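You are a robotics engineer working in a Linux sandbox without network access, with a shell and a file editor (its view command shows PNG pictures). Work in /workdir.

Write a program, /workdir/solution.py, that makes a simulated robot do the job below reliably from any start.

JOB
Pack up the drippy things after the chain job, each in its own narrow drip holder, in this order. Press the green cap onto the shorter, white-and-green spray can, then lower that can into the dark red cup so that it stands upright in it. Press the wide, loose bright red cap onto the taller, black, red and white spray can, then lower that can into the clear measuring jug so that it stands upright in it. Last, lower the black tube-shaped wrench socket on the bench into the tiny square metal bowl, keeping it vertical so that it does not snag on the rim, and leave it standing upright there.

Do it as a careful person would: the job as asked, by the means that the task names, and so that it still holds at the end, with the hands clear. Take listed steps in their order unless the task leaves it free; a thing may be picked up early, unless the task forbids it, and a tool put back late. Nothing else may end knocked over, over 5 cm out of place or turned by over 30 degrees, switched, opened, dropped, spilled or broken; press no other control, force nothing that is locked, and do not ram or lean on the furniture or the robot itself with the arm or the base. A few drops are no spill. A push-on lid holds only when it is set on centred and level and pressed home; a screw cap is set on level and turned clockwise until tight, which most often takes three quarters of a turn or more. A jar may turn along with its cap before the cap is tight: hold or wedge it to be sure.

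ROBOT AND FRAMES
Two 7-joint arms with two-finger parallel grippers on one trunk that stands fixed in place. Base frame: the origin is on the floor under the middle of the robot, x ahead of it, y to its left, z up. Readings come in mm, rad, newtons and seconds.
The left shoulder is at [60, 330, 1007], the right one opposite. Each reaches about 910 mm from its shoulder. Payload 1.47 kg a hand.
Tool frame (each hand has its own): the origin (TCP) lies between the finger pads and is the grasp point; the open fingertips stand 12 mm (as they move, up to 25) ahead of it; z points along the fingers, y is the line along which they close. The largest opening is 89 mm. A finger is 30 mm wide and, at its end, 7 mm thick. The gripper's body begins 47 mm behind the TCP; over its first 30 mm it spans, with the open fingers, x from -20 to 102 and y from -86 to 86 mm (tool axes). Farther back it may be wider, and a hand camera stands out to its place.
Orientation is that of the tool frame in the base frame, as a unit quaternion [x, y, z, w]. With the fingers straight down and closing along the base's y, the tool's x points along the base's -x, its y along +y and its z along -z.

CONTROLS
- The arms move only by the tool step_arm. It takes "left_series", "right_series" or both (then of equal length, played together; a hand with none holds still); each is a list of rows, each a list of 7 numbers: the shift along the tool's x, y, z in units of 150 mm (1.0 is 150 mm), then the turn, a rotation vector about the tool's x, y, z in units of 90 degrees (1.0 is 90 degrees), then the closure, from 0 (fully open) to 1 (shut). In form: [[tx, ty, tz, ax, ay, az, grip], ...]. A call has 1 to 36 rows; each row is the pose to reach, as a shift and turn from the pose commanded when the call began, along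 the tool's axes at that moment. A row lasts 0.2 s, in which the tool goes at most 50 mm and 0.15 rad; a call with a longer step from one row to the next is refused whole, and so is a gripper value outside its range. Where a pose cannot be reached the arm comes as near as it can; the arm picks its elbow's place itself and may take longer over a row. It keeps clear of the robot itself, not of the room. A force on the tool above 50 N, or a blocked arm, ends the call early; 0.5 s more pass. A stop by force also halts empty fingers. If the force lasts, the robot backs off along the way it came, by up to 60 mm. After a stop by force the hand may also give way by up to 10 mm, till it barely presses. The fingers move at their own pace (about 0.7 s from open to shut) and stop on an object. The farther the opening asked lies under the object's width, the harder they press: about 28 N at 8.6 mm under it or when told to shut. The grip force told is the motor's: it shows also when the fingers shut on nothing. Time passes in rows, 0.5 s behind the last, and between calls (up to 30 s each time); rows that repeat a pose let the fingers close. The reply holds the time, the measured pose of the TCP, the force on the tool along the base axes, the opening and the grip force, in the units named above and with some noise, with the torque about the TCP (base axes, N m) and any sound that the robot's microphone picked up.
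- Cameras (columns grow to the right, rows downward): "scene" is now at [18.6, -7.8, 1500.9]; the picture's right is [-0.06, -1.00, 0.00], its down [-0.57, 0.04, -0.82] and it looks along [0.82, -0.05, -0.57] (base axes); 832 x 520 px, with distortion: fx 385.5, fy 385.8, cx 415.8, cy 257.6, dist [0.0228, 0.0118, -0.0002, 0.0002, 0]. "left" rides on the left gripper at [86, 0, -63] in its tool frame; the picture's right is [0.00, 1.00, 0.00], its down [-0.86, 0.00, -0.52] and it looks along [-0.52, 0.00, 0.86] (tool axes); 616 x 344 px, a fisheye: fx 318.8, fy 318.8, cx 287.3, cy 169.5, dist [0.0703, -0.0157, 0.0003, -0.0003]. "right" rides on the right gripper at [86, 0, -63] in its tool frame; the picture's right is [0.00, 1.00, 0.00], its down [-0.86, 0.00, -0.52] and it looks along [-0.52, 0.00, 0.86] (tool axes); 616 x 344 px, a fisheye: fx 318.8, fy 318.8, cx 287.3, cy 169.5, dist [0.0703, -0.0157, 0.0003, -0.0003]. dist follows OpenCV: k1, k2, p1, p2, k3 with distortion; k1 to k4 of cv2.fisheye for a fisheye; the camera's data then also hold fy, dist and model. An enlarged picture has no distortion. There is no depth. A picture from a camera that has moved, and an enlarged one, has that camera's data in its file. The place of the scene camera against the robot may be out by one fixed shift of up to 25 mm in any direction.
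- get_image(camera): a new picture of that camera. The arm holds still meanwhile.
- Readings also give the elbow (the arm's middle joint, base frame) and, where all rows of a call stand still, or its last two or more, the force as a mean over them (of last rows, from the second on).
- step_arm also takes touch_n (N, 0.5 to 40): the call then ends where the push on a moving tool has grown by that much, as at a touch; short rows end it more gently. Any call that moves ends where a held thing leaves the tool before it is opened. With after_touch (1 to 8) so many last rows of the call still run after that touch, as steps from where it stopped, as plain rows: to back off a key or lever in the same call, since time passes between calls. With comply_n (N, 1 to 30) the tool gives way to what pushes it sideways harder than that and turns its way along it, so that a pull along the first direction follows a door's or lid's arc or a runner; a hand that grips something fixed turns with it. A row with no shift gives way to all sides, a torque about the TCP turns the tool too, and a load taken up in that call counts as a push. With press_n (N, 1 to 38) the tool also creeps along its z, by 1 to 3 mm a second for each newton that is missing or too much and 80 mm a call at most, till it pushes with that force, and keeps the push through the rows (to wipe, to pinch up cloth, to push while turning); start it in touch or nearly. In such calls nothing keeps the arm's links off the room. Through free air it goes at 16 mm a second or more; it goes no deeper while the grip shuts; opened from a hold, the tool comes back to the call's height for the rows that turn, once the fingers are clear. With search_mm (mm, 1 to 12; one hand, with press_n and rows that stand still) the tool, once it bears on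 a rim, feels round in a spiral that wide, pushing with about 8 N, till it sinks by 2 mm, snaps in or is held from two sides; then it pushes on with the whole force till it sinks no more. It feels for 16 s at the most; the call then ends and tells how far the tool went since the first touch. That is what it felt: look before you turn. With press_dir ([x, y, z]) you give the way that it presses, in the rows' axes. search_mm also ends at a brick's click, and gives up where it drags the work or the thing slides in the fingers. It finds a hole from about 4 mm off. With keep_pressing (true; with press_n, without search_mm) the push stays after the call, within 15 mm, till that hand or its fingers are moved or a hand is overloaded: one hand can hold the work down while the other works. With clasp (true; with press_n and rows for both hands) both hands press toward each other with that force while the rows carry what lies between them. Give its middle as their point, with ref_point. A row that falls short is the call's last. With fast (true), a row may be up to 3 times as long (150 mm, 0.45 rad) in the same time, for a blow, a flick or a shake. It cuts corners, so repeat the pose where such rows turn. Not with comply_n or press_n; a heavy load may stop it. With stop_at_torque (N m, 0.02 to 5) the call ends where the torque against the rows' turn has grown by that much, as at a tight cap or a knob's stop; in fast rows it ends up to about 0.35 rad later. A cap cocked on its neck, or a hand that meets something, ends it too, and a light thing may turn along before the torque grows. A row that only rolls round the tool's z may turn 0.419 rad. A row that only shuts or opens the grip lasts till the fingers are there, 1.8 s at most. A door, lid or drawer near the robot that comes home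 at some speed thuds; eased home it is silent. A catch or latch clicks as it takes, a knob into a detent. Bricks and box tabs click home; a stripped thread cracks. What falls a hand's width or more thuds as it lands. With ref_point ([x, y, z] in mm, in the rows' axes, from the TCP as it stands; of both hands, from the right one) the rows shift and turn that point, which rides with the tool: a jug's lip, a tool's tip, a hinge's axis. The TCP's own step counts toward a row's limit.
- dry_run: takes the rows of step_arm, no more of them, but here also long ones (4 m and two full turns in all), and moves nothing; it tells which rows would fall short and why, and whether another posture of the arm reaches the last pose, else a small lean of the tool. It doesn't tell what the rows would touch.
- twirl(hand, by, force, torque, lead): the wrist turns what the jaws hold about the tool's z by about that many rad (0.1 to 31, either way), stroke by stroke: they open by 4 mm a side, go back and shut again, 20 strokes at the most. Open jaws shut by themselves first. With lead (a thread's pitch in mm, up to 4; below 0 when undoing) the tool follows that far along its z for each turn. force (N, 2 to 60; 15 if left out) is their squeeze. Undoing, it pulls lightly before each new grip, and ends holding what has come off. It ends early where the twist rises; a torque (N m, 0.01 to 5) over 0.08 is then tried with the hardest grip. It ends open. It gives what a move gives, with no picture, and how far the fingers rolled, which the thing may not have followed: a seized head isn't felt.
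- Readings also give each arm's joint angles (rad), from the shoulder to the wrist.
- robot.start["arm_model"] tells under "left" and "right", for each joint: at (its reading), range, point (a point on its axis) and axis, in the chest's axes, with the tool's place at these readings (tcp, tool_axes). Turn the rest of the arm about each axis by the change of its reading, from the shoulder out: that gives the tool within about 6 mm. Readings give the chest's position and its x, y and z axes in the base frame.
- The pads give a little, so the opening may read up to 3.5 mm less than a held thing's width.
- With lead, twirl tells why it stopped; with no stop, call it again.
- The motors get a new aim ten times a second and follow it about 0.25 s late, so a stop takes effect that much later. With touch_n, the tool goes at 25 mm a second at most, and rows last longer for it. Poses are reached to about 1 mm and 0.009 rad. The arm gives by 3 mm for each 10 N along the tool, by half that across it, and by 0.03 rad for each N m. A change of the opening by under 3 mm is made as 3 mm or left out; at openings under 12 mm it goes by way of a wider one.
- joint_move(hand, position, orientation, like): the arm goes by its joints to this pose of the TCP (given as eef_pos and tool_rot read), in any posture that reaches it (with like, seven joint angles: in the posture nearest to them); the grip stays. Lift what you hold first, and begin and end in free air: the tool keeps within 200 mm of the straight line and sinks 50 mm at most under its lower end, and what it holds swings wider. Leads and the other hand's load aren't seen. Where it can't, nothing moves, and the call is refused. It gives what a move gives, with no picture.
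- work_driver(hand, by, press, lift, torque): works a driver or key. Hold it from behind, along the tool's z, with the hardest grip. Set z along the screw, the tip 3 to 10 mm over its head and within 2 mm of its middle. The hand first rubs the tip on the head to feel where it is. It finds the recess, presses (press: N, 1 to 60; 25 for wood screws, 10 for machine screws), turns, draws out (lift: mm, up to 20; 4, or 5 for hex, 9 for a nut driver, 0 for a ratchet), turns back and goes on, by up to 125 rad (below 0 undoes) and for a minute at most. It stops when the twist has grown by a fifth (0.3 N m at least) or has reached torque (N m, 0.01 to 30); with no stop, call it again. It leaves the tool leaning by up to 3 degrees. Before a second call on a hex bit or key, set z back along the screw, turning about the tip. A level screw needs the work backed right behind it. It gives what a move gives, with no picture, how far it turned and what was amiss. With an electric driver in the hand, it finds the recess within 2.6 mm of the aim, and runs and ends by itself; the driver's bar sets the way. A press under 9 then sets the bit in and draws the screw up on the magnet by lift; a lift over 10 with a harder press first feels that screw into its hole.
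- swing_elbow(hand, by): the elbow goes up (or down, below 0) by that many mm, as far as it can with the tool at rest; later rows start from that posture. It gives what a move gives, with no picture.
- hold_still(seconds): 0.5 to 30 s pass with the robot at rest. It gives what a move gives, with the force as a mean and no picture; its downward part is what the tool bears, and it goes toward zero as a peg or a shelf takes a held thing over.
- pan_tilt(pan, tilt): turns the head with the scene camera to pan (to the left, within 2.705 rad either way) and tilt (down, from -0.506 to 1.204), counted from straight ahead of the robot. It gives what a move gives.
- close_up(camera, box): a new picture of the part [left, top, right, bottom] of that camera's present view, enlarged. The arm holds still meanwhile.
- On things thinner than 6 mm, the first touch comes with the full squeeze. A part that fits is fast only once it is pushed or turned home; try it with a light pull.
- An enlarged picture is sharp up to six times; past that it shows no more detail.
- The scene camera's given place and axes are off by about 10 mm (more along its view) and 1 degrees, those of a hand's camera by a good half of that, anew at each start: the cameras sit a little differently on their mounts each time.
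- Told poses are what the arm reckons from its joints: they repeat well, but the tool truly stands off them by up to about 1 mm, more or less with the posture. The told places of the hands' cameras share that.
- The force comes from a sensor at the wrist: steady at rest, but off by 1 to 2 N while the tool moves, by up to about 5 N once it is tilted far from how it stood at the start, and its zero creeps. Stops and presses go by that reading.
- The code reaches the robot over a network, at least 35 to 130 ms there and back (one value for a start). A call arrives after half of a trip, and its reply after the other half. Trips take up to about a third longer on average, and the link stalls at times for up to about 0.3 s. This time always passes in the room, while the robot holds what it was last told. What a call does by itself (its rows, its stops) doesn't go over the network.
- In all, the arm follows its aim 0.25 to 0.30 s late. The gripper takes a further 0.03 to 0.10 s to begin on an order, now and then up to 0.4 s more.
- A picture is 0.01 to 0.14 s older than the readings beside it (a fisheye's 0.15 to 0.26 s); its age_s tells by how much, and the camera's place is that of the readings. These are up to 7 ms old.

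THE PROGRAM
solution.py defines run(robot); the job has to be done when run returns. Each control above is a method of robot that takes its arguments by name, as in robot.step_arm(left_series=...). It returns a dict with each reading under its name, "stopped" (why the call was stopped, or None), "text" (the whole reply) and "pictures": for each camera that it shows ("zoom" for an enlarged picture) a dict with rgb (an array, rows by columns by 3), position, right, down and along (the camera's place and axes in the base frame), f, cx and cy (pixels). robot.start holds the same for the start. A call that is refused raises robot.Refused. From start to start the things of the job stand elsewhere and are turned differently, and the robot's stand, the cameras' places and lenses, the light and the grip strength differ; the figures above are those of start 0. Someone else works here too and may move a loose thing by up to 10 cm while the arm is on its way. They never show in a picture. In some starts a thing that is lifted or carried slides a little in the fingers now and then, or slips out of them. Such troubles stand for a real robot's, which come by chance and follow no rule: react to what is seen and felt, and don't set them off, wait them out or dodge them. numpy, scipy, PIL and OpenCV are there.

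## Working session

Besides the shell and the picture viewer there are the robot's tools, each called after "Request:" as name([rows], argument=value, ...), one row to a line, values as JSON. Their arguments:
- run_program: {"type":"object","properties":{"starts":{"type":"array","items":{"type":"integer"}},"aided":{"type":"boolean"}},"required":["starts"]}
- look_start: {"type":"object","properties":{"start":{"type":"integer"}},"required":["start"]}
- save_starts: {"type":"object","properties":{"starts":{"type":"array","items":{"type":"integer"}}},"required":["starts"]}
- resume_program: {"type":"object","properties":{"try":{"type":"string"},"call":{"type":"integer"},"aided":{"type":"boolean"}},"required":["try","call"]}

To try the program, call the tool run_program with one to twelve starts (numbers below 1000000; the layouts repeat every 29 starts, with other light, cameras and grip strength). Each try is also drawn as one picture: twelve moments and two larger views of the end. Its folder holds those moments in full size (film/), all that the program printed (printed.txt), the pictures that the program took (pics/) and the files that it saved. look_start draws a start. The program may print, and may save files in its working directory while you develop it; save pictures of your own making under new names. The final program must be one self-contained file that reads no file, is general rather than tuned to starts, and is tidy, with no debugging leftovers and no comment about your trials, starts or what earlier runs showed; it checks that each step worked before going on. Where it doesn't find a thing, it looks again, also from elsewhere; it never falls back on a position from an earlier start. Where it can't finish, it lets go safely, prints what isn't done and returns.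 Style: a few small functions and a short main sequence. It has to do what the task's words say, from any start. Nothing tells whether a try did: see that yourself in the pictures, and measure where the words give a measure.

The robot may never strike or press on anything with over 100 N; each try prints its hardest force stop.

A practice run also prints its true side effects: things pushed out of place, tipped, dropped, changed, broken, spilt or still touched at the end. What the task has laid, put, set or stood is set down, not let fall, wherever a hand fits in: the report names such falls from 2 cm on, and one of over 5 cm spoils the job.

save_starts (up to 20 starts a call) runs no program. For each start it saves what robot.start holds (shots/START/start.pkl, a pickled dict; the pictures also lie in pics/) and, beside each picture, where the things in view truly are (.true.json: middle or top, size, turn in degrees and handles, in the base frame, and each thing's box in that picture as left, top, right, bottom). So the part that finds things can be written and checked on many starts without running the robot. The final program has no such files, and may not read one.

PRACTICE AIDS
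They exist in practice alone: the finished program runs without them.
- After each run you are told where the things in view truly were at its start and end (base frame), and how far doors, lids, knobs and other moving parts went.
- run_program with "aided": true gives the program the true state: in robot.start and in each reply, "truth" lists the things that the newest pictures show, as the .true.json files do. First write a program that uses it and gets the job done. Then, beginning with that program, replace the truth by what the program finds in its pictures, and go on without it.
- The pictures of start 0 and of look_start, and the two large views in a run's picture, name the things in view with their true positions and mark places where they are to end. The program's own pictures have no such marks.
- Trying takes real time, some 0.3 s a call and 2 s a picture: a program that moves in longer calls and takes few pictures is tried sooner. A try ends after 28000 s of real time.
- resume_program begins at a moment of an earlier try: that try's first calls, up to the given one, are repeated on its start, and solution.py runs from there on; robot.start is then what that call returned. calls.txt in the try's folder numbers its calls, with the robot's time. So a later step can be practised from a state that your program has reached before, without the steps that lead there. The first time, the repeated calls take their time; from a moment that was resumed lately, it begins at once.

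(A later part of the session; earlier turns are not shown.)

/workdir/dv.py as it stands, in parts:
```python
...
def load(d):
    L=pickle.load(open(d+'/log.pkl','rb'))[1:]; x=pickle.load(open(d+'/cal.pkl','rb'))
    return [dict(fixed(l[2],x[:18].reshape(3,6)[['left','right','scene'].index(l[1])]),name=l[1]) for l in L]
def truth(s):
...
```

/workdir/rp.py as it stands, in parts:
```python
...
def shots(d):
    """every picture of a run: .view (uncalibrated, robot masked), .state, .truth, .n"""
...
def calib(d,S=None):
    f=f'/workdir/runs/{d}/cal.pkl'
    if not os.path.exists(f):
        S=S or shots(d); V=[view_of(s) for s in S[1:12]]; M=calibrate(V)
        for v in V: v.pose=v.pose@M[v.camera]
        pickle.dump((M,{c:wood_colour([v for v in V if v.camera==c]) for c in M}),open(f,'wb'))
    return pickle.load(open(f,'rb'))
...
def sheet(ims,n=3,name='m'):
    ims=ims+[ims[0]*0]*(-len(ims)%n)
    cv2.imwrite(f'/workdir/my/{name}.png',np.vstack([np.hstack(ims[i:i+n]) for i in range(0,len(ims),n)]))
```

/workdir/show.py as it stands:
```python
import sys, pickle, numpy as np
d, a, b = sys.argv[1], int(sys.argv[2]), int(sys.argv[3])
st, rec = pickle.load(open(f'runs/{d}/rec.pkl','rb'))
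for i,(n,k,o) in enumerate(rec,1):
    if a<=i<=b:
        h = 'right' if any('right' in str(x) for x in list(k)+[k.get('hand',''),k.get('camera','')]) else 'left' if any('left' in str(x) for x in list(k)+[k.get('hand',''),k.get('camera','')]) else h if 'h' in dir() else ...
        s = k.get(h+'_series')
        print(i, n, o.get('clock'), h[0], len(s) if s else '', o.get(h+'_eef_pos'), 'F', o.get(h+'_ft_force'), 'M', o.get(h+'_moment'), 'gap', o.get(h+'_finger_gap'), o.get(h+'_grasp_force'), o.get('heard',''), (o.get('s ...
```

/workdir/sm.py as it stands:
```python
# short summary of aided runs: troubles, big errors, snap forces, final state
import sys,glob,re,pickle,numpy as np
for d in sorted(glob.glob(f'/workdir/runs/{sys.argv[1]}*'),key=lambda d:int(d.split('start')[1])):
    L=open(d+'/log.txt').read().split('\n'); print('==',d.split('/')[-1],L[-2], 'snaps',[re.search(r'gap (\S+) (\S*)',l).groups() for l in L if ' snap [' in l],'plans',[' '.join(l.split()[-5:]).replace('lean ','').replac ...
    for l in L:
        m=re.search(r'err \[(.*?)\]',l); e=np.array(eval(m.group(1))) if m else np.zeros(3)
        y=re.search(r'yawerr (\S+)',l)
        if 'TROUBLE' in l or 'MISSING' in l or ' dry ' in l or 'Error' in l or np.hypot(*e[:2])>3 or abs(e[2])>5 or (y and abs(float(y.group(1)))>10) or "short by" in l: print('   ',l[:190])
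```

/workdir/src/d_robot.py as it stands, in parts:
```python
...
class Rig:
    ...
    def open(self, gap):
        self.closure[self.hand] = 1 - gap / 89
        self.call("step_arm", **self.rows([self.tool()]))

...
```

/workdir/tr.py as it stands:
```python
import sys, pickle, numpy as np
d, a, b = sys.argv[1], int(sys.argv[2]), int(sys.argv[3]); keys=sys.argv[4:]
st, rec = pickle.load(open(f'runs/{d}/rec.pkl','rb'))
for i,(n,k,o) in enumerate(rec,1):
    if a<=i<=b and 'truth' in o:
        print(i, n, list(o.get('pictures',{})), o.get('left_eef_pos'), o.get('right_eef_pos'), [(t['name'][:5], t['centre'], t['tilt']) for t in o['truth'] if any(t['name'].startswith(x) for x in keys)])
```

Request:
run_program(starts=[3,4,5,6,7,8], aided=true)

```text
start 3: the program ran to its end; ended at 326 s after 250 calls; force stops 0; side effects: none; picture: runs/011_start3/film.png
truly, at the start (base frame, mm): chain lube can middle [669.0, 206.0, 901.0], turned -76.0 degrees; dark red parts cup middle [882.0, 78.0, 843.0], turned 148.0 degrees; spray can middle [594.0, -176.0, 909.0], turned -139.0 degrees; measuring jug middle [662.0, 68.0, 892.0], turned -9.0 degrees; extra-large impact socket middle [586.0, -37.0, 840.0], turned 94.0 degrees; float bowl middle [748.0, -195.0, 832.0], turned -11.0 degrees
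truly, at the end (base frame, mm): chain lube can middle [882.0, 78.0, 905.0], turned -69.0 degrees; dark red parts cup middle [882.0, 78.0, 843.0], turned 148.0 degrees; spray can middle [649.0, 72.0, 913.0], turned -117.0 degrees; measuring jug middle [662.0, 68.0, 892.0], turned -9.0 degrees; extra-large impact socket middle [748.0, -194.0, 844.0], turned 72.0 degrees; float bowl middle [748.0, -195.0, 832.0], turned -11.0 degrees
truly, parts that move: left workbench drawer slides from 0 (shut) to 545 (open) mm: 0 at the start, 0 to 0 on the way, 0 at the end; right workbench drawer slides from 0 (shut) to 545 (open) mm: 0 at the start, 0 to 0 on the way, 0 at the end
the socket is not where it was

start 4: the program ran to its end; ended at 320 s after 247 calls; force stops 0; side effects: none; picture: runs/011_start4/film.png
truly, at the start (base frame, mm): chain lube can middle [502.0, 111.0, 901.0], turned 133.0 degrees; dark red parts cup middle [841.0, 133.0, 843.0], turned 94.0 degrees; spray can middle [543.0, -230.0, 909.0], turned 0.0 degrees; measuring jug middle [672.0, -154.0, 892.0], turned 88.0 degrees; extra-large impact socket middle [665.0, 208.0, 840.0], turned 108.0 degrees; float bowl middle [525.0, -142.0, 832.0], turned -112.0 degrees
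truly, at the end (base frame, mm): chain lube can middle [840.0, 133.0, 905.0], turned 150.0 degrees; dark red parts cup middle [841.0, 133.0, 843.0], turned 94.0 degrees; spray can middle [670.0, -170.0, 913.0], turned 0.0 degrees; measuring jug middle [672.0, -154.0, 892.0], turned 88.0 degrees; extra-large impact socket middle [525.0, -141.0, 844.0], turned 81.0 degrees; float bowl middle [525.0, -142.0, 832.0], turned -112.0 degrees
truly, parts that move: right workbench drawer slides from 0 (shut) to 545 (open) mm: 0 at the start, 0 to 0 on the way, 0 at the end; left workbench drawer slides from 0 (shut) to 545 (open) mm: 0 at the start, 0 to 0 on the way, 0 at the end

start 5: the program ran to its end; ended at 296 s after 233 calls; force stops 0; side effects: none; picture: runs/011_start5/film.png
truly, at the start (base frame, mm): chain lube can middle [649.0, 153.0, 901.0], turned -177.0 degrees; dark red parts cup middle [688.0, 43.0, 843.0], turned 101.0 degrees; spray can middle [643.0, -524.0, 909.0], turned -127.0 degrees; measuring jug middle [574.0, -123.0, 892.0], turned -90.0 degrees; extra-large impact socket middle [574.0, 152.0, 840.0], turned -63.0 degrees; float bowl middle [620.0, 230.0, 832.0], turned 132.0 degrees
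truly, at the end (base frame, mm): chain lube can middle [689.0, 42.0, 905.0], turned 174.0 degrees; dark red parts cup middle [688.0, 43.0, 843.0], turned 101.0 degrees; spray can middle [575.0, -108.0, 913.0], turned -89.0 degrees; measuring jug middle [574.0, -123.0, 892.0], turned -90.0 degrees; extra-large impact socket middle [622.0, 230.0, 844.0], turned -57.0 degrees; float bowl middle [620.0, 230.0, 832.0], turned 133.0 degrees
truly, parts that move: right workbench drawer slides from 0 (shut) to 545 (open) mm: 0 at the start, 0 to 0 on the way, 0 at the end; left workbench drawer slides from 0 (shut) to 545 (open) mm: 0 at the start, 0 to 0 on the way, 0 at the end

start 6: the program ran to its end; ended at 314 s after 243 calls; force stops 0; side effects: none; picture: runs/011_start6/film.png
truly, at the start (base frame, mm): chain lube can middle [701.0, 431.0, 901.0], turned 57.0 degrees; dark red parts cup middle [694.0, 109.0, 843.0], turned -63.0 degrees; spray can middle [676.0, -478.0, 909.0], turned 20.0 degrees; measuring jug middle [608.0, -119.0, 892.0], turned 137.0 degrees; extra-large impact socket middle [664.0, 353.0, 840.0], turned -158.0 degrees; float bowl middle [577.0, 137.0, 832.0], turned 56.0 degrees
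truly, at the end (base frame, mm): chain lube can middle [694.0, 109.0, 905.0], turned 30.0 degrees; dark red parts cup middle [694.0, 109.0, 843.0], turned -63.0 degrees; spray can middle [620.0, -128.0, 913.0], turned 50.0 degrees; measuring jug middle [608.0, -119.0, 892.0], turned 137.0 degrees; extra-large impact socket middle [576.0, 137.0, 844.0], turned 176.0 degrees; float bowl middle [577.0, 137.0, 832.0], turned 56.0 degrees
truly, parts that move: right workbench drawer slides from 0 (shut) to 545 (open) mm: 0 at the start, 0 to 0 on the way, 0 at the end; left workbench drawer slides from 0 (shut) to 545 (open) mm: 0 at the start, 0 to 0 on the way, 0 at the end
the socket is not where it was

start 7: the program ran to its end; ended at 730 s after 572 calls; force stops 0; side effects: none; picture: runs/011_start7/film.png
truly, at the start (base frame, mm): chain lube can middle [580.0, 201.0, 901.0], turned 146.0 degrees; dark red parts cup middle [872.0, 112.0, 843.0], turned -82.0 degrees; spray can middle [622.0, -210.0, 909.0], turned -122.0 degrees; measuring jug middle [704.0, -45.0, 892.0], turned 0.0 degrees; extra-large impact socket middle [560.0, 391.0, 840.0], turned 64.0 degrees; float bowl middle [563.0, 81.0, 832.0], turned -77.0 degrees
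truly, at the end (base frame, mm): chain lube can middle [875.0, 112.0, 905.0], turned 146.0 degrees; dark red parts cup middle [872.0, 112.0, 843.0], turned -82.0 degrees; spray can middle [577.0, -48.0, 853.0], turned -168.0 degrees; measuring jug middle [704.0, -40.0, 892.0], turned -18.0 degrees; extra-large impact socket middle [560.0, 391.0, 840.0], turned 64.0 degrees; float bowl middle [558.0, 92.0, 832.0], turned -94.0 degrees
truly, parts that move: left workbench drawer slides from 0 (shut) to 545 (open) mm: 0 at the start, 0 to 0 on the way, 0 at the end; right workbench drawer slides from 0 (shut) to 545 (open) mm: 0 at the start, 0 to 0 on the way, 0 at the end
the tall can has left the fingers
the tall can is not found
the tall can is not found
the tall can is not found
the tall can is not found
the tall can is not found
the tall can is not found
the tall can is not found
the tall can is not found
the tall can is not found
the tall can is not found
the tall can is not found
the tall can is not found
not done: tall can to jug
not done: socket to bowl

start 8: the program ran to its end; ended at 678 s after 522 calls; force stops 0; side effects: none; picture: runs/011_start8/film.png
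truly, at the start (base frame, mm): chain lube can middle [674.0, 208.0, 901.0], turned -46.0 degrees; dark red parts cup middle [722.0, 41.0, 843.0], turned 109.0 degrees; spray can middle [682.0, -266.0, 909.0], turned 176.0 degrees; measuring jug middle [547.0, -146.0, 892.0], turned 99.0 degrees; extra-large impact socket middle [587.0, 258.0, 840.0], turned 118.0 degrees; float bowl middle [582.0, 66.0, 832.0], turned 126.0 degrees
truly, at the end (base frame, mm): chain lube can middle [770.0, 205.0, 853.0], turned -99.0 degrees; dark red parts cup middle [722.0, 41.0, 843.0], turned 109.0 degrees; spray can middle [682.0, -266.0, 909.0], turned 176.0 degrees; measuring jug middle [547.0, -146.0, 892.0], turned 99.0 degrees; extra-large impact socket middle [587.0, 258.0, 840.0], turned 118.0 degrees; float bowl middle [582.0, 66.0, 832.0], turned 126.0 degrees; lid middle [590.0, -370.0, 846.0], turned 0.0 degrees
truly, parts that move: right workbench drawer slides from 0 (shut) to 545 (open) mm: 0 at the start, 0 to 0 on the way, 0 at the end; left workbench drawer slides from 0 (shut) to 545 (open) mm: 0 at the start, 0 to 0 on the way, 0 at the end
the short can has left the fingers
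the hand met something
the short can is not found
the short can is not found
the short can is not found
the short can is not found
the short can is not found
the short can is not found
the short can is not found
the short can is not found
the short can is not found
the short can is not found
the short can is not found
the short can is not found
the short can is not found
not done: short can to cup
not done: red cap to tall can
not done: tall can to jug
not done: socket to bowl
```

```bash
cd /workdir && python3 sm.py 011 | awk '/^==/{n=0} n++<9'; grep -n "TROUBLE" -B3 -m1 runs/011_start7/log.txt | cut -c1-200;  grep -n "TROUBLE" -B3 -m2 runs/011_start8/log.txt | cut -c1-200
```

```text
== 011_start3 [250] cpu 44 snaps [('65.9', '12'), ('0.0', '23')] plans ['left 30 1.4', 'left 53 -26.4', 'right 30 0.9', 'left 30 -40.5', 'right 38 31.4', 'right 45 -5.8']
    [236] find socket  [744.2, -196.9, 823.0] [0.09, 0.08, 0.04] err [-3.8, -2.9, -1.0] truetilt 0
    [240] find socket  [769.8, -199.7, 820.0] [0.07, 0.12, 0.09, 0.05] err [21.8, -5.7, -4.0] truetilt 0
    [246] TROUBLE the socket is not where it was
    [250] find socket  [740.3, -192.4, 820.0] [0.09, 0.12, 0.09, 0.05] err [-7.7, 1.6, -4.0] truetilt 0
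== 011_start4 [247] cpu 49 snaps [('65.6', '20'), ('0.0', '23')] plans ['left 30 6.2', 'left 38 -28', 'right 30 -4', 'right 30 10.5', 'right 30 45.9']
    [247] find socket  [516.2, -138.7, 823.0] [0.08, 0.09, 0.07, 0.05] err [-8.8, 2.3, -1.0] truetilt 0
    [247] find jug  [672.0, -169.2, 820.0] [0.12, 0.16, 0.15, 0.15] err [0.5, -0.7, 0.5] truetilt 0 yawerr -44
== 011_start5 [233] cpu 40 snaps [('66.1', '16'), ('66.1', '20')] plans ['left 30 -1.2', 'right 30 39.7', 'right 30 -3.2', 'right 30 -17.7', 'left 30 -14.4']
== 011_start6 [243] cpu 43 snaps [('0.0', '23'), ('66.1', '20')] plans ['left 30 -0.2', 'left 30 7.4', 'right 30 -3', 'right 30 -9.1', 'left 30 7.1']
    [239] find socket MISSING [576.8, 136.4, 823.0] [0.07, 0.08] err [0.8, -0.6, -1.0] truetilt 0
    [239] TROUBLE the socket is not where it was
== 011_start7 [572] cpu 86 snaps [('64.8', '20'), ('0.0', '23')] plans ['left 30 6.9', 'left 45 -10.9', 'right 30 29.4', 'right 30 7.2']
    [187] TROUBLE the tall can has left the fingers
    [191] find tall can MISSING [600.4, -123.8, 820.0] [0.0] err [23.4, -75.8, 56.5] truetilt 90
    [191] find jug  [690.7, -33.7, 820.0] [0.13, 0.16, 0.15, 0.15] err [0.5, 1.8, 0.5] truetilt 0 yawerr 12
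    [220] find tall can MISSING [600.4, -123.8, 820.0] [0.02, 0.03, 0.02, 0.01] err [23.4, -75.8, 56.5] truetilt 90
    [220] find jug  [690.6, -34.9, 820.0] [0.14] err [0.4, 0.6, 0.5] truetilt 0 yawerr 15
    [220] TROUBLE the tall can is not found
    [223] find tall can MISSING [600.4, -123.8, 820.0] [0.0] err [23.4, -75.8, 56.5] truetilt 90
    [223] find jug  [690.9, -34.4, 820.0] [0.15] err [0.6, 1.2, 0.5] truetilt 0 yawerr 16
== 011_start8 [522] cpu 68 snaps [('0.0', '23')] plans ['left 30 -24.9', 'left 30 -12.6']
    [104] TROUBLE the short can has left the fingers
    [105] TROUBLE the hand met something
    [109] find short can MISSING [675.3, 209.5, 820.0] [0.01, 0.03, 0.02] err [-94.7, 4.5, 48.0] truetilt 90
    [138] find short can MISSING [675.3, 209.5, 820.0] [0.0, 0.02, 0.01] err [-94.7, 4.5, 48.0] truetilt 90
    [138] TROUBLE the short can is not found
    [141] find short can MISSING [675.3, 209.5, 820.0] [0.0, 0.03, 0.02] err [-94.7, 4.5, 48.0] truetilt 90
    [170] find short can MISSING [675.3, 209.5, 820.0] [0.01, 0.03, 0.01, 0.01] err [-94.7, 4.5, 48.0] truetilt 90
    [170] TROUBLE the short can is not found
78-[178] find tall can  [622.0, -210.1, 820.0] [0.28] err [0.0, -0.1, 0.5] truetilt 0
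79-[185] hold tall can [0.22, 0.22, 0.22, 0.2] grip [-1.0, -0.5, 173.8] tilt 0.1 err [0.5, 0.1, -0.1] truetilt 0
80-[187] step_arm t 245.6 right [599.2, -124.1, 1130.7] F [0.6, 0.0, 0.3] gap 0.0   the held thing left the tool; the commanded pose is now the thud, thud []
81:[187] TROUBLE the tall can has left the fingers
38-[91] plan short can left lean 30.0 yaw -12.6
39-[96] find short can  [675.6, 211.2, 820.0] [0.27] err [-0.4, 1.2, 0.0] truetilt 0
40-[100] find short can  [675.4, 211.1, 820.0] [0.24] err [-0.6, 1.1, 0.0] truetilt 0
41:[104] TROUBLE the short can has left the fingers
42-[105] step_arm t 157.4 left [674.9, 210.6, 1020.7] F [-0.5, -0.2, -0.4] gap 0.0   the held thing left the tool; the commanded pose is now the  []
43:[105] TROUBLE the hand met something
```

View /workdir/runs/011_start7/film.png

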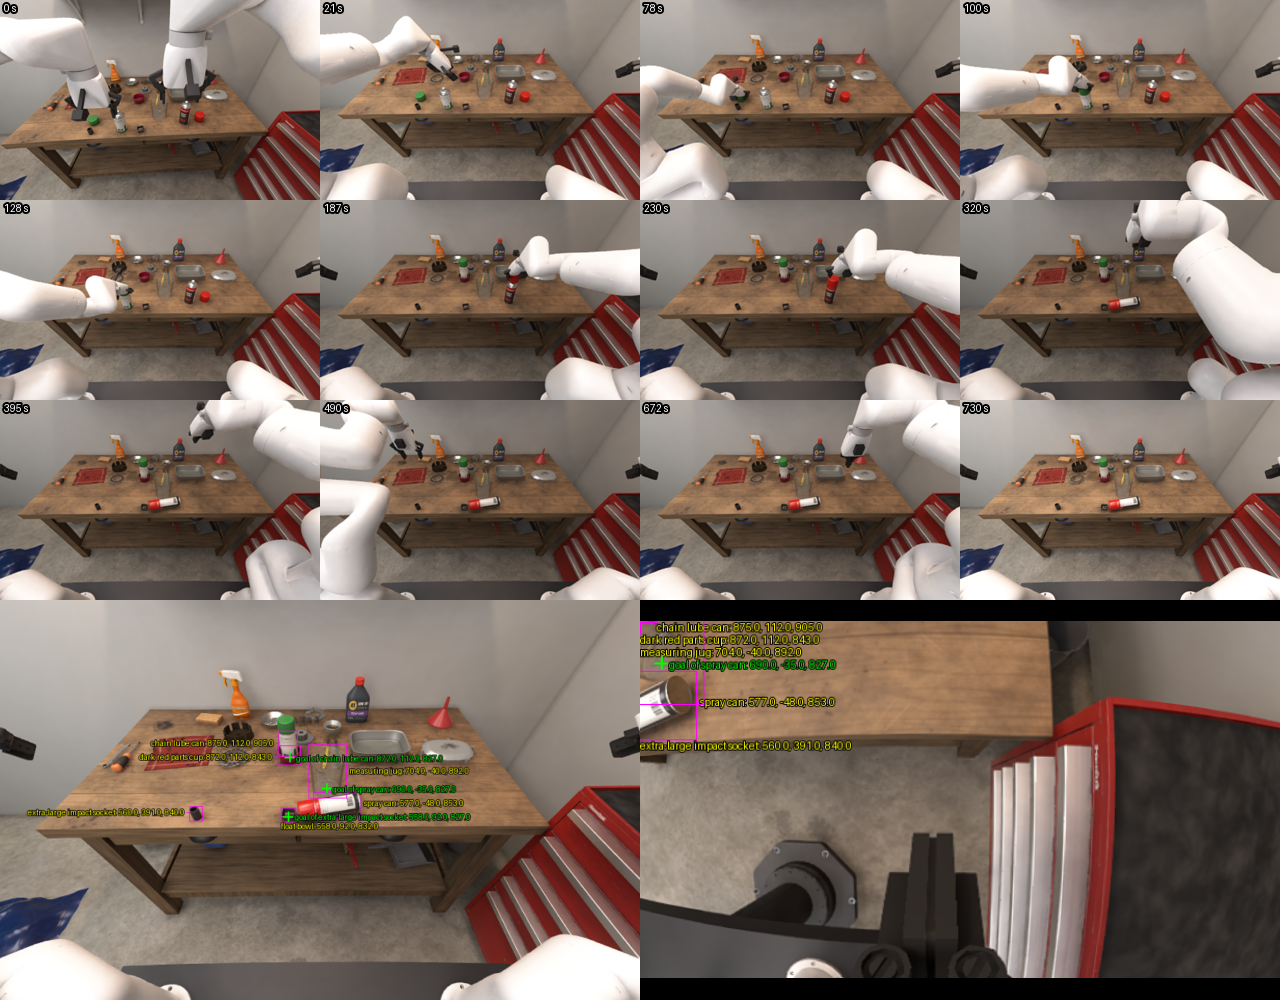

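```bash
cd /workdir && python3 show.py 011_start7 179 188; python3 tr.py 011_start7 179 189 spray | cut -c1-170;  python3 show.py 011_start8 100 106; python3 tr.py 011_start8 100 107 chain | cut -c1-170; python3 - <<'EOF'
import pickle
st, rec = pickle.load(open('/workdir/runs/011_start7/rec.pkl','rb'))
print(rec[186][2]['stopped'], len(rec[186][1]['right_series'])); 
import numpy as np; print(np.round(np.array(rec[186][1]['right_series'])[:,:3]*150))
print([t for t in rec[190][2]['truth'] if t['name'] in('spray can','lid')])
EOF
```

```text
179 step_arm 237.2 r 6 [621.4, -209.5, 994.0] F [0.6, 0.0, 0.4] M [0.01, 0.1, 0.01] gap 81.3 0.1  
180 step_arm 239.3 r 1 [621.2, -209.7, 993.8] F [0.7, 0.4, 0.4] M [-0.08, 0.09, -0.03] gap 65.3 27.8  
181 step_arm 240.5 r 3 [620.4, -209.0, 1038.2] F [0.6, 0.2, -3.7] M [-0.02, 0.09, -0.02] gap 65.3 27.3  
182 hold_still 241.6 r  [620.6, -209.1, 1038.2] F [0.6, 0.2, -3.8] M [-0.01, 0.09, -0.02] gap 65.3 27.4  
183 hold_still 242.6 r  [620.5, -209.1, 1038.2] F [0.8, 0.0, -3.7] M [0.01, 0.12, 0.0] gap 65.3 27.8  
184 get_image None r  None F None M None gap None None  
185 close_up None r  None F None M None gap None None  
186 dry_run None r 11 None F None M None gap None None  
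187 step_arm 245.6 r 10 [599.2, -124.1, 1130.7] F [0.6, 0.0, 0.3] M [0.0, 0.09, 0.01] gap 0.0 23.0 thud, thud e commanded pose is now the measured one
188 step_arm 250.7 r 22 [400.3, -560.3, 1201.0] F [0.7, 0.2, 0.3] M [-0.01, 0.1, -0.01] gap 0.0 22.9  
179 step_arm [] [399.6, 559.9, 1199.0] [621.4, -209.5, 994.0] [('spray', [622.0, -210.0, 909.0], 0)]
180 step_arm [] [399.6, 559.9, 1199.0] [621.2, -209.7, 993.8] [('spray', [622.0, -210.0, 909.0], 0)]
181 step_arm [] [399.6, 559.8, 1199.0] [620.4, -209.0, 1038.2] [('spray', [621.0, -209.0, 954.0], 0)]
182 hold_still [] [399.6, 559.9, 1199.0] [620.6, -209.1, 1038.2] [('spray', [621.0, -209.0, 954.0], 0)]
183 hold_still [] [399.6, 559.9, 1199.0] [620.5, -209.1, 1038.2] [('spray', [621.0, -209.0, 954.0], 0)]
184 get_image ['right'] None None [('spray', [621.0, -209.0, 954.0], 0)]
185 close_up ['zoom'] None None [('spray', [621.0, -209.0, 954.0], 0)]
186 dry_run [] None None [('spray', [621.0, -209.0, 954.0], 0)]
187 step_arm [] [399.6, 559.9, 1199.0] [599.2, -124.1, 1130.7] [('spray', [579.0, -48.0, 853.0], 90)]
188 step_arm [] [399.6, 559.9, 1199.0] [400.3, -560.3, 1201.0] [('spray', [577.0, -48.0, 853.0], 90)]
189 close_up ['zoom'] None None [('spray', [577.0, -48.0, 853.0], 90)]
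100 close_up None l  None F None M None gap None None  
101 step_arm 152.6 l 7 [674.8, 210.7, 970.9] F [-0.5, -0.1, -0.1] M [0.02, -0.08, 0.02] gap 81.2 0.0  
102 step_arm 154.4 l 1 [674.7, 210.5, 970.9] F [-0.3, -0.1, -0.2] M [-0.04, -0.11, 0.04] gap 65.6 27.4  
103 step_arm 155.6 l 3 [674.7, 210.8, 1015.6] F [-0.7, 0.0, -0.1] M [0.03, -0.1, 0.02] gap 61.6 2.5  
104 hold_still 156.7 l  [675.0, 210.6, 1015.9] F [-0.4, -0.2, -0.2] M [0.03, -0.08, 0.02] gap 0.0 17.4  
105 step_arm 157.4 l 22 [674.9, 210.6, 1020.7] F [-0.5, -0.2, -0.4] M [0.02, -0.1, 0.02] gap 0.0 17.7  e commanded pose is now the measured one
106 step_arm 162.5 l 22 [399.8, 560.4, 1199.9] F [-0.4, -0.2, -0.4] M [0.03, -0.09, 0.01] gap 0.0 16.7  
100 close_up ['zoom'] None None [('chain', [676.0, 210.0, 901.0], 0)]
101 step_arm [] [674.8, 210.7, 970.9] [399.2, -559.8, 1199.6] [('chain', [676.0, 210.0, 901.0], 0)]
102 step_arm [] [674.7, 210.5, 970.9] [399.2, -559.8, 1199.6] [('chain', [676.0, 210.0, 901.0], 0)]
103 step_arm [] [674.7, 210.8, 1015.6] [399.3, -559.6, 1199.6] [('chain', [740.0, 205.0, 903.0], 41)]
104 hold_still [] [675.0, 210.6, 1015.9] [399.2, -559.8, 1199.6] [('chain', [770.0, 205.0, 853.0], 90)]
105 step_arm [] [674.9, 210.6, 1020.7] [399.1, -559.8, 1199.6] [('chain', [770.0, 205.0, 853.0], 90)]
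106 step_arm [] [399.8, 560.4, 1199.9] [399.2, -559.8, 1199.5] [('chain', [770.0, 205.0, 853.0], 90)]
107 close_up ['zoom'] None None [('chain', [770.0, 205.0, 853.0], 90)]
stopped in row 7 (right hand): the held thing left the tool; the commanded pose is now the measured one 10
[[   7.   -0.  -13.]
 [  13.  -16.  -26.]
 [  18.  -33.  -40.]
 [  24.  -49.  -53.]
 [  29.  -66.  -66.]
 [  35.  -82.  -80.]
 [  40.  -98.  -93.]
 [  46. -115. -107.]
 [  44. -131. -108.]
 [  44. -131. -108.]]
[{'name': 'spray can', 'centre': [577.0, -48.0, 853.0], 'size': [66.0, 66.0, 179.0], 'yaw': -168.0, 'tilt': 90, 'foot_top_z': [808.0, 898.0]}]
```

```bash
cd /workdir && cat > t1.py <<'EOF'
from rp import *
ims=[]
for d,n0 in [('011_start8',107),('011_start7',189)]:
    S=shots(d); M,W=calib(d,S); G=[s for s in S if s.n>=n0][:14]
    print([(s.n,s.camera) for s in G], G[-1].truth['green cap'],G[-1].truth['red cap'])
    for i in ((2,7,8) if '8' in d[-1] else (1,9,12)):
        ims.append(cv2.resize(cv2.imread(G[i].file),(560,350),interpolation=cv2.INTER_AREA))
sheet(ims,3)
EOF
python3 t1.py
```

```text
[(107, 'scene'), (108, 'scene'), (109, 'scene'), (110, 'scene'), (111, 'scene'), (112, 'scene'), (115, 'left'), (118, 'left'), (121, 'left'), (124, 'left'), (128, 'right'), (131, 'right'), (134, 'right'), (137, 'right')] {'name': 'lid', 'centre': [841.0, 194.0, 853.0], 'size': [66.0, 66.0, 46.0], 'yaw': 81.0, 'tilt': 90, 'foot_top_z': [808.0, 898.0]} {'name': 'lid', 'centre': [590.0, -370.0, 846.0], 'size': [66.0, 66.0, 51.0], 'yaw': 0.0, 'tilt': 0, 'foot_top_z': [820.0, 871.0]}
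[(189, 'scene'), (190, 'scene'), (191, 'scene'), (192, 'scene'), (193, 'scene'), (194, 'scene'), (197, 'left'), (200, 'left'), (203, 'left'), (206, 'left'), (210, 'right'), (213, 'right'), (216, 'right'), (219, 'right')] {'name': 'lid', 'centre': [875.0, 112.0, 977.0], 'size': [66.0, 66.0, 46.0], 'yaw': -20.0, 'tilt': 0, 'foot_top_z': [954.0, 999.0]} {'name': 'lid', 'centre': [560.0, 34.0, 853.0], 'size': [66.0, 66.0, 51.0], 'yaw': 12.0, 'tilt': 90, 'foot_top_z': [807.0, 899.0]}
```

View /workdir/my/m.png

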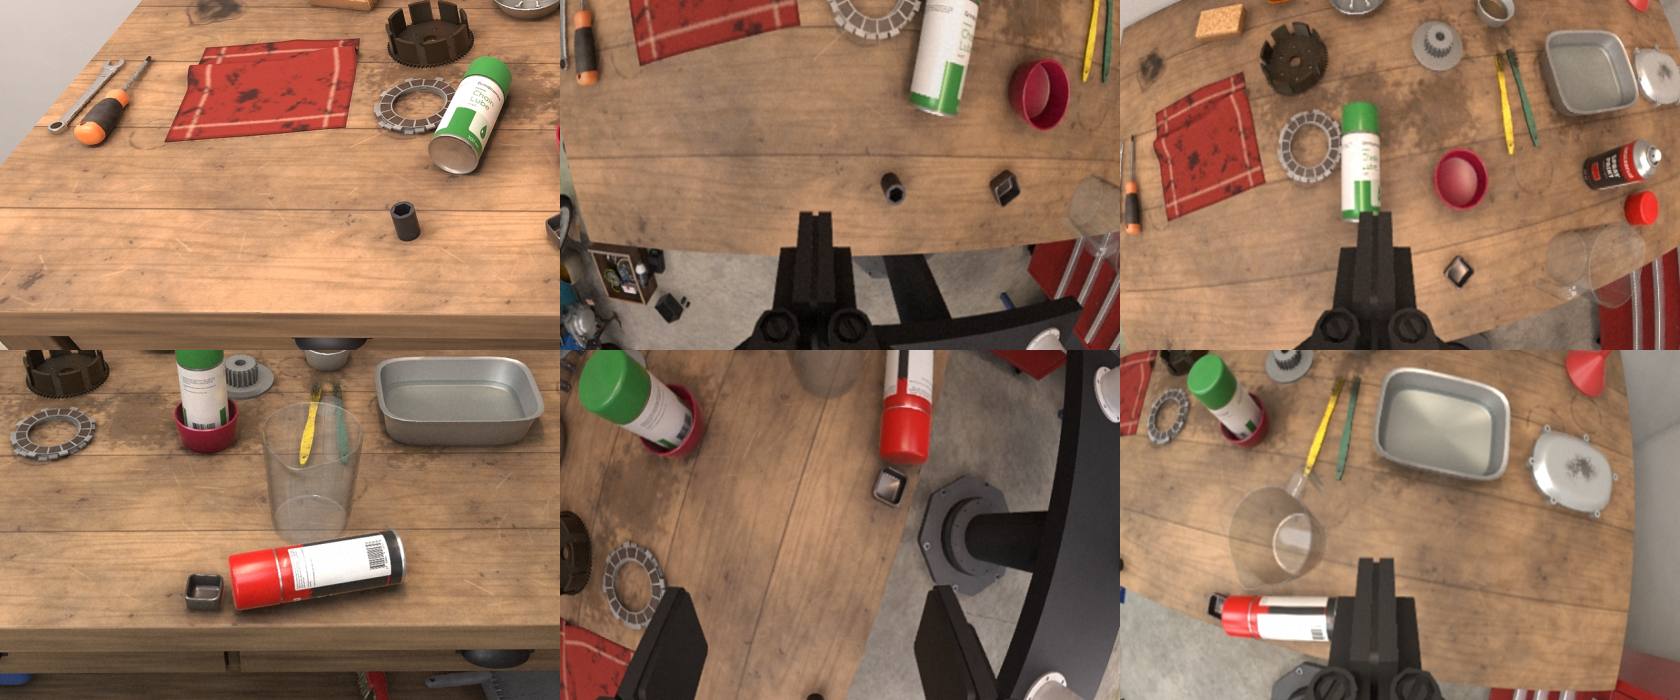

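```bash
cd /workdir && wc -l src/*.py && cat src/a_head.py src/b_things.py
```

```text
   73 src/a_head.py
  112 src/b_things.py
  203 src/c_vision.py
  128 src/d_robot.py
  110 src/e_find.py
  159 src/f_plan.py
  230 src/g_skills.py
 1015 total
"""Cap two spray cans, then stand them and a wrench socket in their drip holders.

Lengths are in mm, forces in N. A pose is a 4 x 4 matrix in the base frame; a thing's
own frame has its origin in the middle of its foot and z along its axis.
"""
import copy
import itertools
from dataclasses import dataclass, replace

import cv2
import numpy as np
from scipy import ndimage, signal
from scipy.optimize import least_squares
from scipy.spatial.transform import Rotation

BENCH = 820.0                      # height of the bench top
AREA = (400, 1000, -700, 700)      # x and y range in which things are looked for
UP = np.array([0.0, 0.0, 1.0])
SIDES = {"left": 1, "right": -1}


class Trouble(Exception):
    """A step did not go as expected."""


# ---------------------------------------------------------------- poses

def pose(position=(0, 0, 0), rotvec=(0, 0, 0)):
    matrix = np.eye(4)
    matrix[:3, :3] = Rotation.from_rotvec(rotvec).as_matrix()
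    matrix[:3, 3] = position
    return matrix


def apply(matrix, points):
    return np.asarray(points) @ matrix[:3, :3].T + matrix[:3, 3]


def raised(matrix, height):
    return pose(height * UP) @ matrix


def swung(matrix, point, turn):
    return pose(point, turn) @ pose(-point) @ matrix


def apart(here, there):
    """The level distance between two points."""
    return np.linalg.norm((here - there)[:2])


def rotvec(matrix):
    return Rotation.from_matrix(matrix[:3, :3]).as_rotvec()


def tool_pose(position, yaw, lean):
    """Fingers down, leaning by `lean` degrees toward the heading `yaw`, camera on top."""
    matrix = pose(position)
    matrix[:3, :3] = Rotation.from_euler("ZYX", [yaw, -lean, 180], degrees=True).as_matrix()
    return matrix


def blend(start, goal, share):
    between = start @ pose(rotvec=share * rotvec(np.linalg.inv(start) @ goal))
    between[:3, 3] = start[:3, 3] + share * (goal - start)[:3, 3]
    return between


def distance(start, goal):
    """How far (mm) and by what turn (rad) two poses lie apart."""
    return np.linalg.norm((goal - start)[:3, 3]), np.linalg.norm(rotvec(np.linalg.inv(start) @ goal))


# ---------------------------------------------------------------- the things

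@dataclass(eq=False)
class Thing:
    name: str
    profile: list           # (height, radius, whether an edge shows there), from the foot up
    colour: str             # how it stands out from the wood ...
    cue: tuple              # ... within this (height, radius)
    grip: float = 0.0       # how high over its foot the fingertips end when it is held
    turns: tuple = (0,)     # turns about its axis that look different
    pose: np.ndarray = None
    missing: bool = True
    parts: tuple = ()       # of a capped can: the can and the cap

    @property
    def height(self):
        return max(ring[0] for ring in self.profile)

    @property
    def radius(self):
        return max(ring[1] for ring in self.profile)

    @property
    def foot(self):
        return self.pose[:3, 3]

    @property
    def middle(self):
        return apply(self.pose, self.height / 2 * UP)

    @property
    def top(self):
        return apply(self.pose, self.height * UP)


def can_profile(seam):
    return [(0, 31, 0), (4.5, 31.9, 1), (seam - 3.6, 31.9, 1), (seam + 0.2, 30.6, 0), (seam + 10, 25, 0),
            (seam + 18, 16.1, 1), (seam + 18.5, 13, 1), (seam + 18.5, 8.5, 0), (seam + 29.3, 8.1, 1)]


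def cap_profile(height):
    return [(0, 32.7, 1), (height - 4.2, 31.6, 0), (height - 2, 30.7, 0), (height, 27.5, 0)]


def make_things():
    things = [
        Thing("green cap", cap_profile(45.6), "green", (30, 33), grip=4.5),
        Thing("red cap", cap_profile(51), "red", (33, 33), grip=4.5),
        Thing("cup", [(0.5, 40.5, 1), (44.5, 45.2, 1), (44.5, 42.3, 1)], "crimson", (30, 44)),
        Thing("tall can", can_profile(148.5), "grey", (158, 26), grip=148),
        Thing("short can", can_profile(130.5), "grey", (140, 26), grip=125),
        Thing("socket", [(0, 14, 1), (40, 14, 1)], "black", (24, 14), grip=23),
        Thing("bowl", [(0.5, 19, 1), (23.5, 20.5, 1), (23.5, 17.5, 1)], "dull", (15, 23), turns=(0, 30, 60)),
        Thing("jug", [(2, 49, 1), (145, 59, 1)], "clear", (145, 59), turns=range(0, 360, 8)),
    ]
    return {thing.name: thing for thing in things}


def capped(can, cap, seam):
    profile = can.profile[:3] + [(seam + z, radius, edge) for z, radius, edge in cap.profile]
    return replace(can, profile=profile, colour=cap.colour, cue=(seam + cap.cue[0], cap.cue[1]), parts=(can, cap))


def mesh(thing):
    """Rings of surface points from the middle of the foot to that of the top, and which are edges."""
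    corners = [(thing.profile[0][0], 0.1, 0), *thing.profile, (thing.profile[-1][0], 0.1, 0)]
    rings = []
    for low, high in zip(corners, corners[1:]):
        steps = int(abs(high[0] - low[0]) // 4) + 1
        rings += [(*np.add(low[:2], np.subtract(high[:2], low[:2]) * i / steps), low[2] and not i)
                  for i in range(steps)]
    z, radius, edge = np.array(rings + corners[-1:], float).T[..., None]
    angle = np.linspace(0, 2 * np.pi, 48, endpoint=False)
    if thing.name == "bowl":
        radius = radius / np.linalg.norm([np.cos(angle), np.sin(angle)], 6, axis=0)
    if thing.name == "jug":
        radius = radius * (1 + 0.23 * np.exp(-((angle - np.pi) / 0.3) ** 2) * (z / thing.height) ** 8)
    points = np.dstack([radius * np.cos(angle), radius * np.sin(angle), z + 0 * angle])
    return apply(thing.pose, points), edge > 0


def posts(thing):
    """Upright cylinders (x, y, radius, top) that enclose a thing."""
    parts = [(0, 0, z, thing.radius) for z in np.linspace(0, thing.height, 7)]
    parts += {"jug": [(72, 0, 0, 15), (90, 0, 0, 15), (-55, 0, 0, 20)], "bowl": [(0, 0, 0, 26)]}.get(thing.name, [])
    parts, top = np.array(parts), mesh(thing)[0][..., 2].max()
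    return np.c_[apply(thing.pose, parts[:, :3])[:, :2], parts[:, 3], np.full(len(parts), top)]


def outline(thing, eye):
    """Points and directions of the edges that a thing shows to a camera at `eye`."""
    points, edge = mesh(thing)
    around, along = np.roll(points, -1, 1) - points, np.diff(points, axis=0)
    normal = np.cross(around[1:] + around[:-1], along)
    front = np.sum(normal * (eye - points[1:] - around[1:] / 2), 2) > 0
    below, above = front[:-1], front[1:]
    rim = edge[1:-1] & (below | above | (thing.colour == "clear")) | (below != above)
    side = front != np.roll(front, 1, 1)
    edges = [((points + around / 2)[1:-1][rim], around[1:-1][rim]), ((points[:-1] + along / 2)[side], along[side])]
    if thing.name == "jug":
        edges += handle_outline(thing, eye)
    return map(np.vstack, zip(*edges))


def handle_outline(jug, eye):
    spine = np.vstack([np.linspace((62, 0, 133), (86, 0, 133), 14), np.linspace((96, 0, 116), (94, 0, 35), 26)])
    ways = np.repeat([(1, 0, 0), (0, 0, -1)], (14, 26), 0)
    across = np.cross(ways, apply(np.linalg.inv(jug.pose), eye) - spine) * (6.5, 10.5, 6.5)
    across *= (6.5, 10.5, 6.5) / np.linalg.norm(across, axis=1, keepdims=True)
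    return [(apply(jug.pose, spine + sign * across), ways @ jug.pose[:3, :3].T) for sign in (1, -1)]
```

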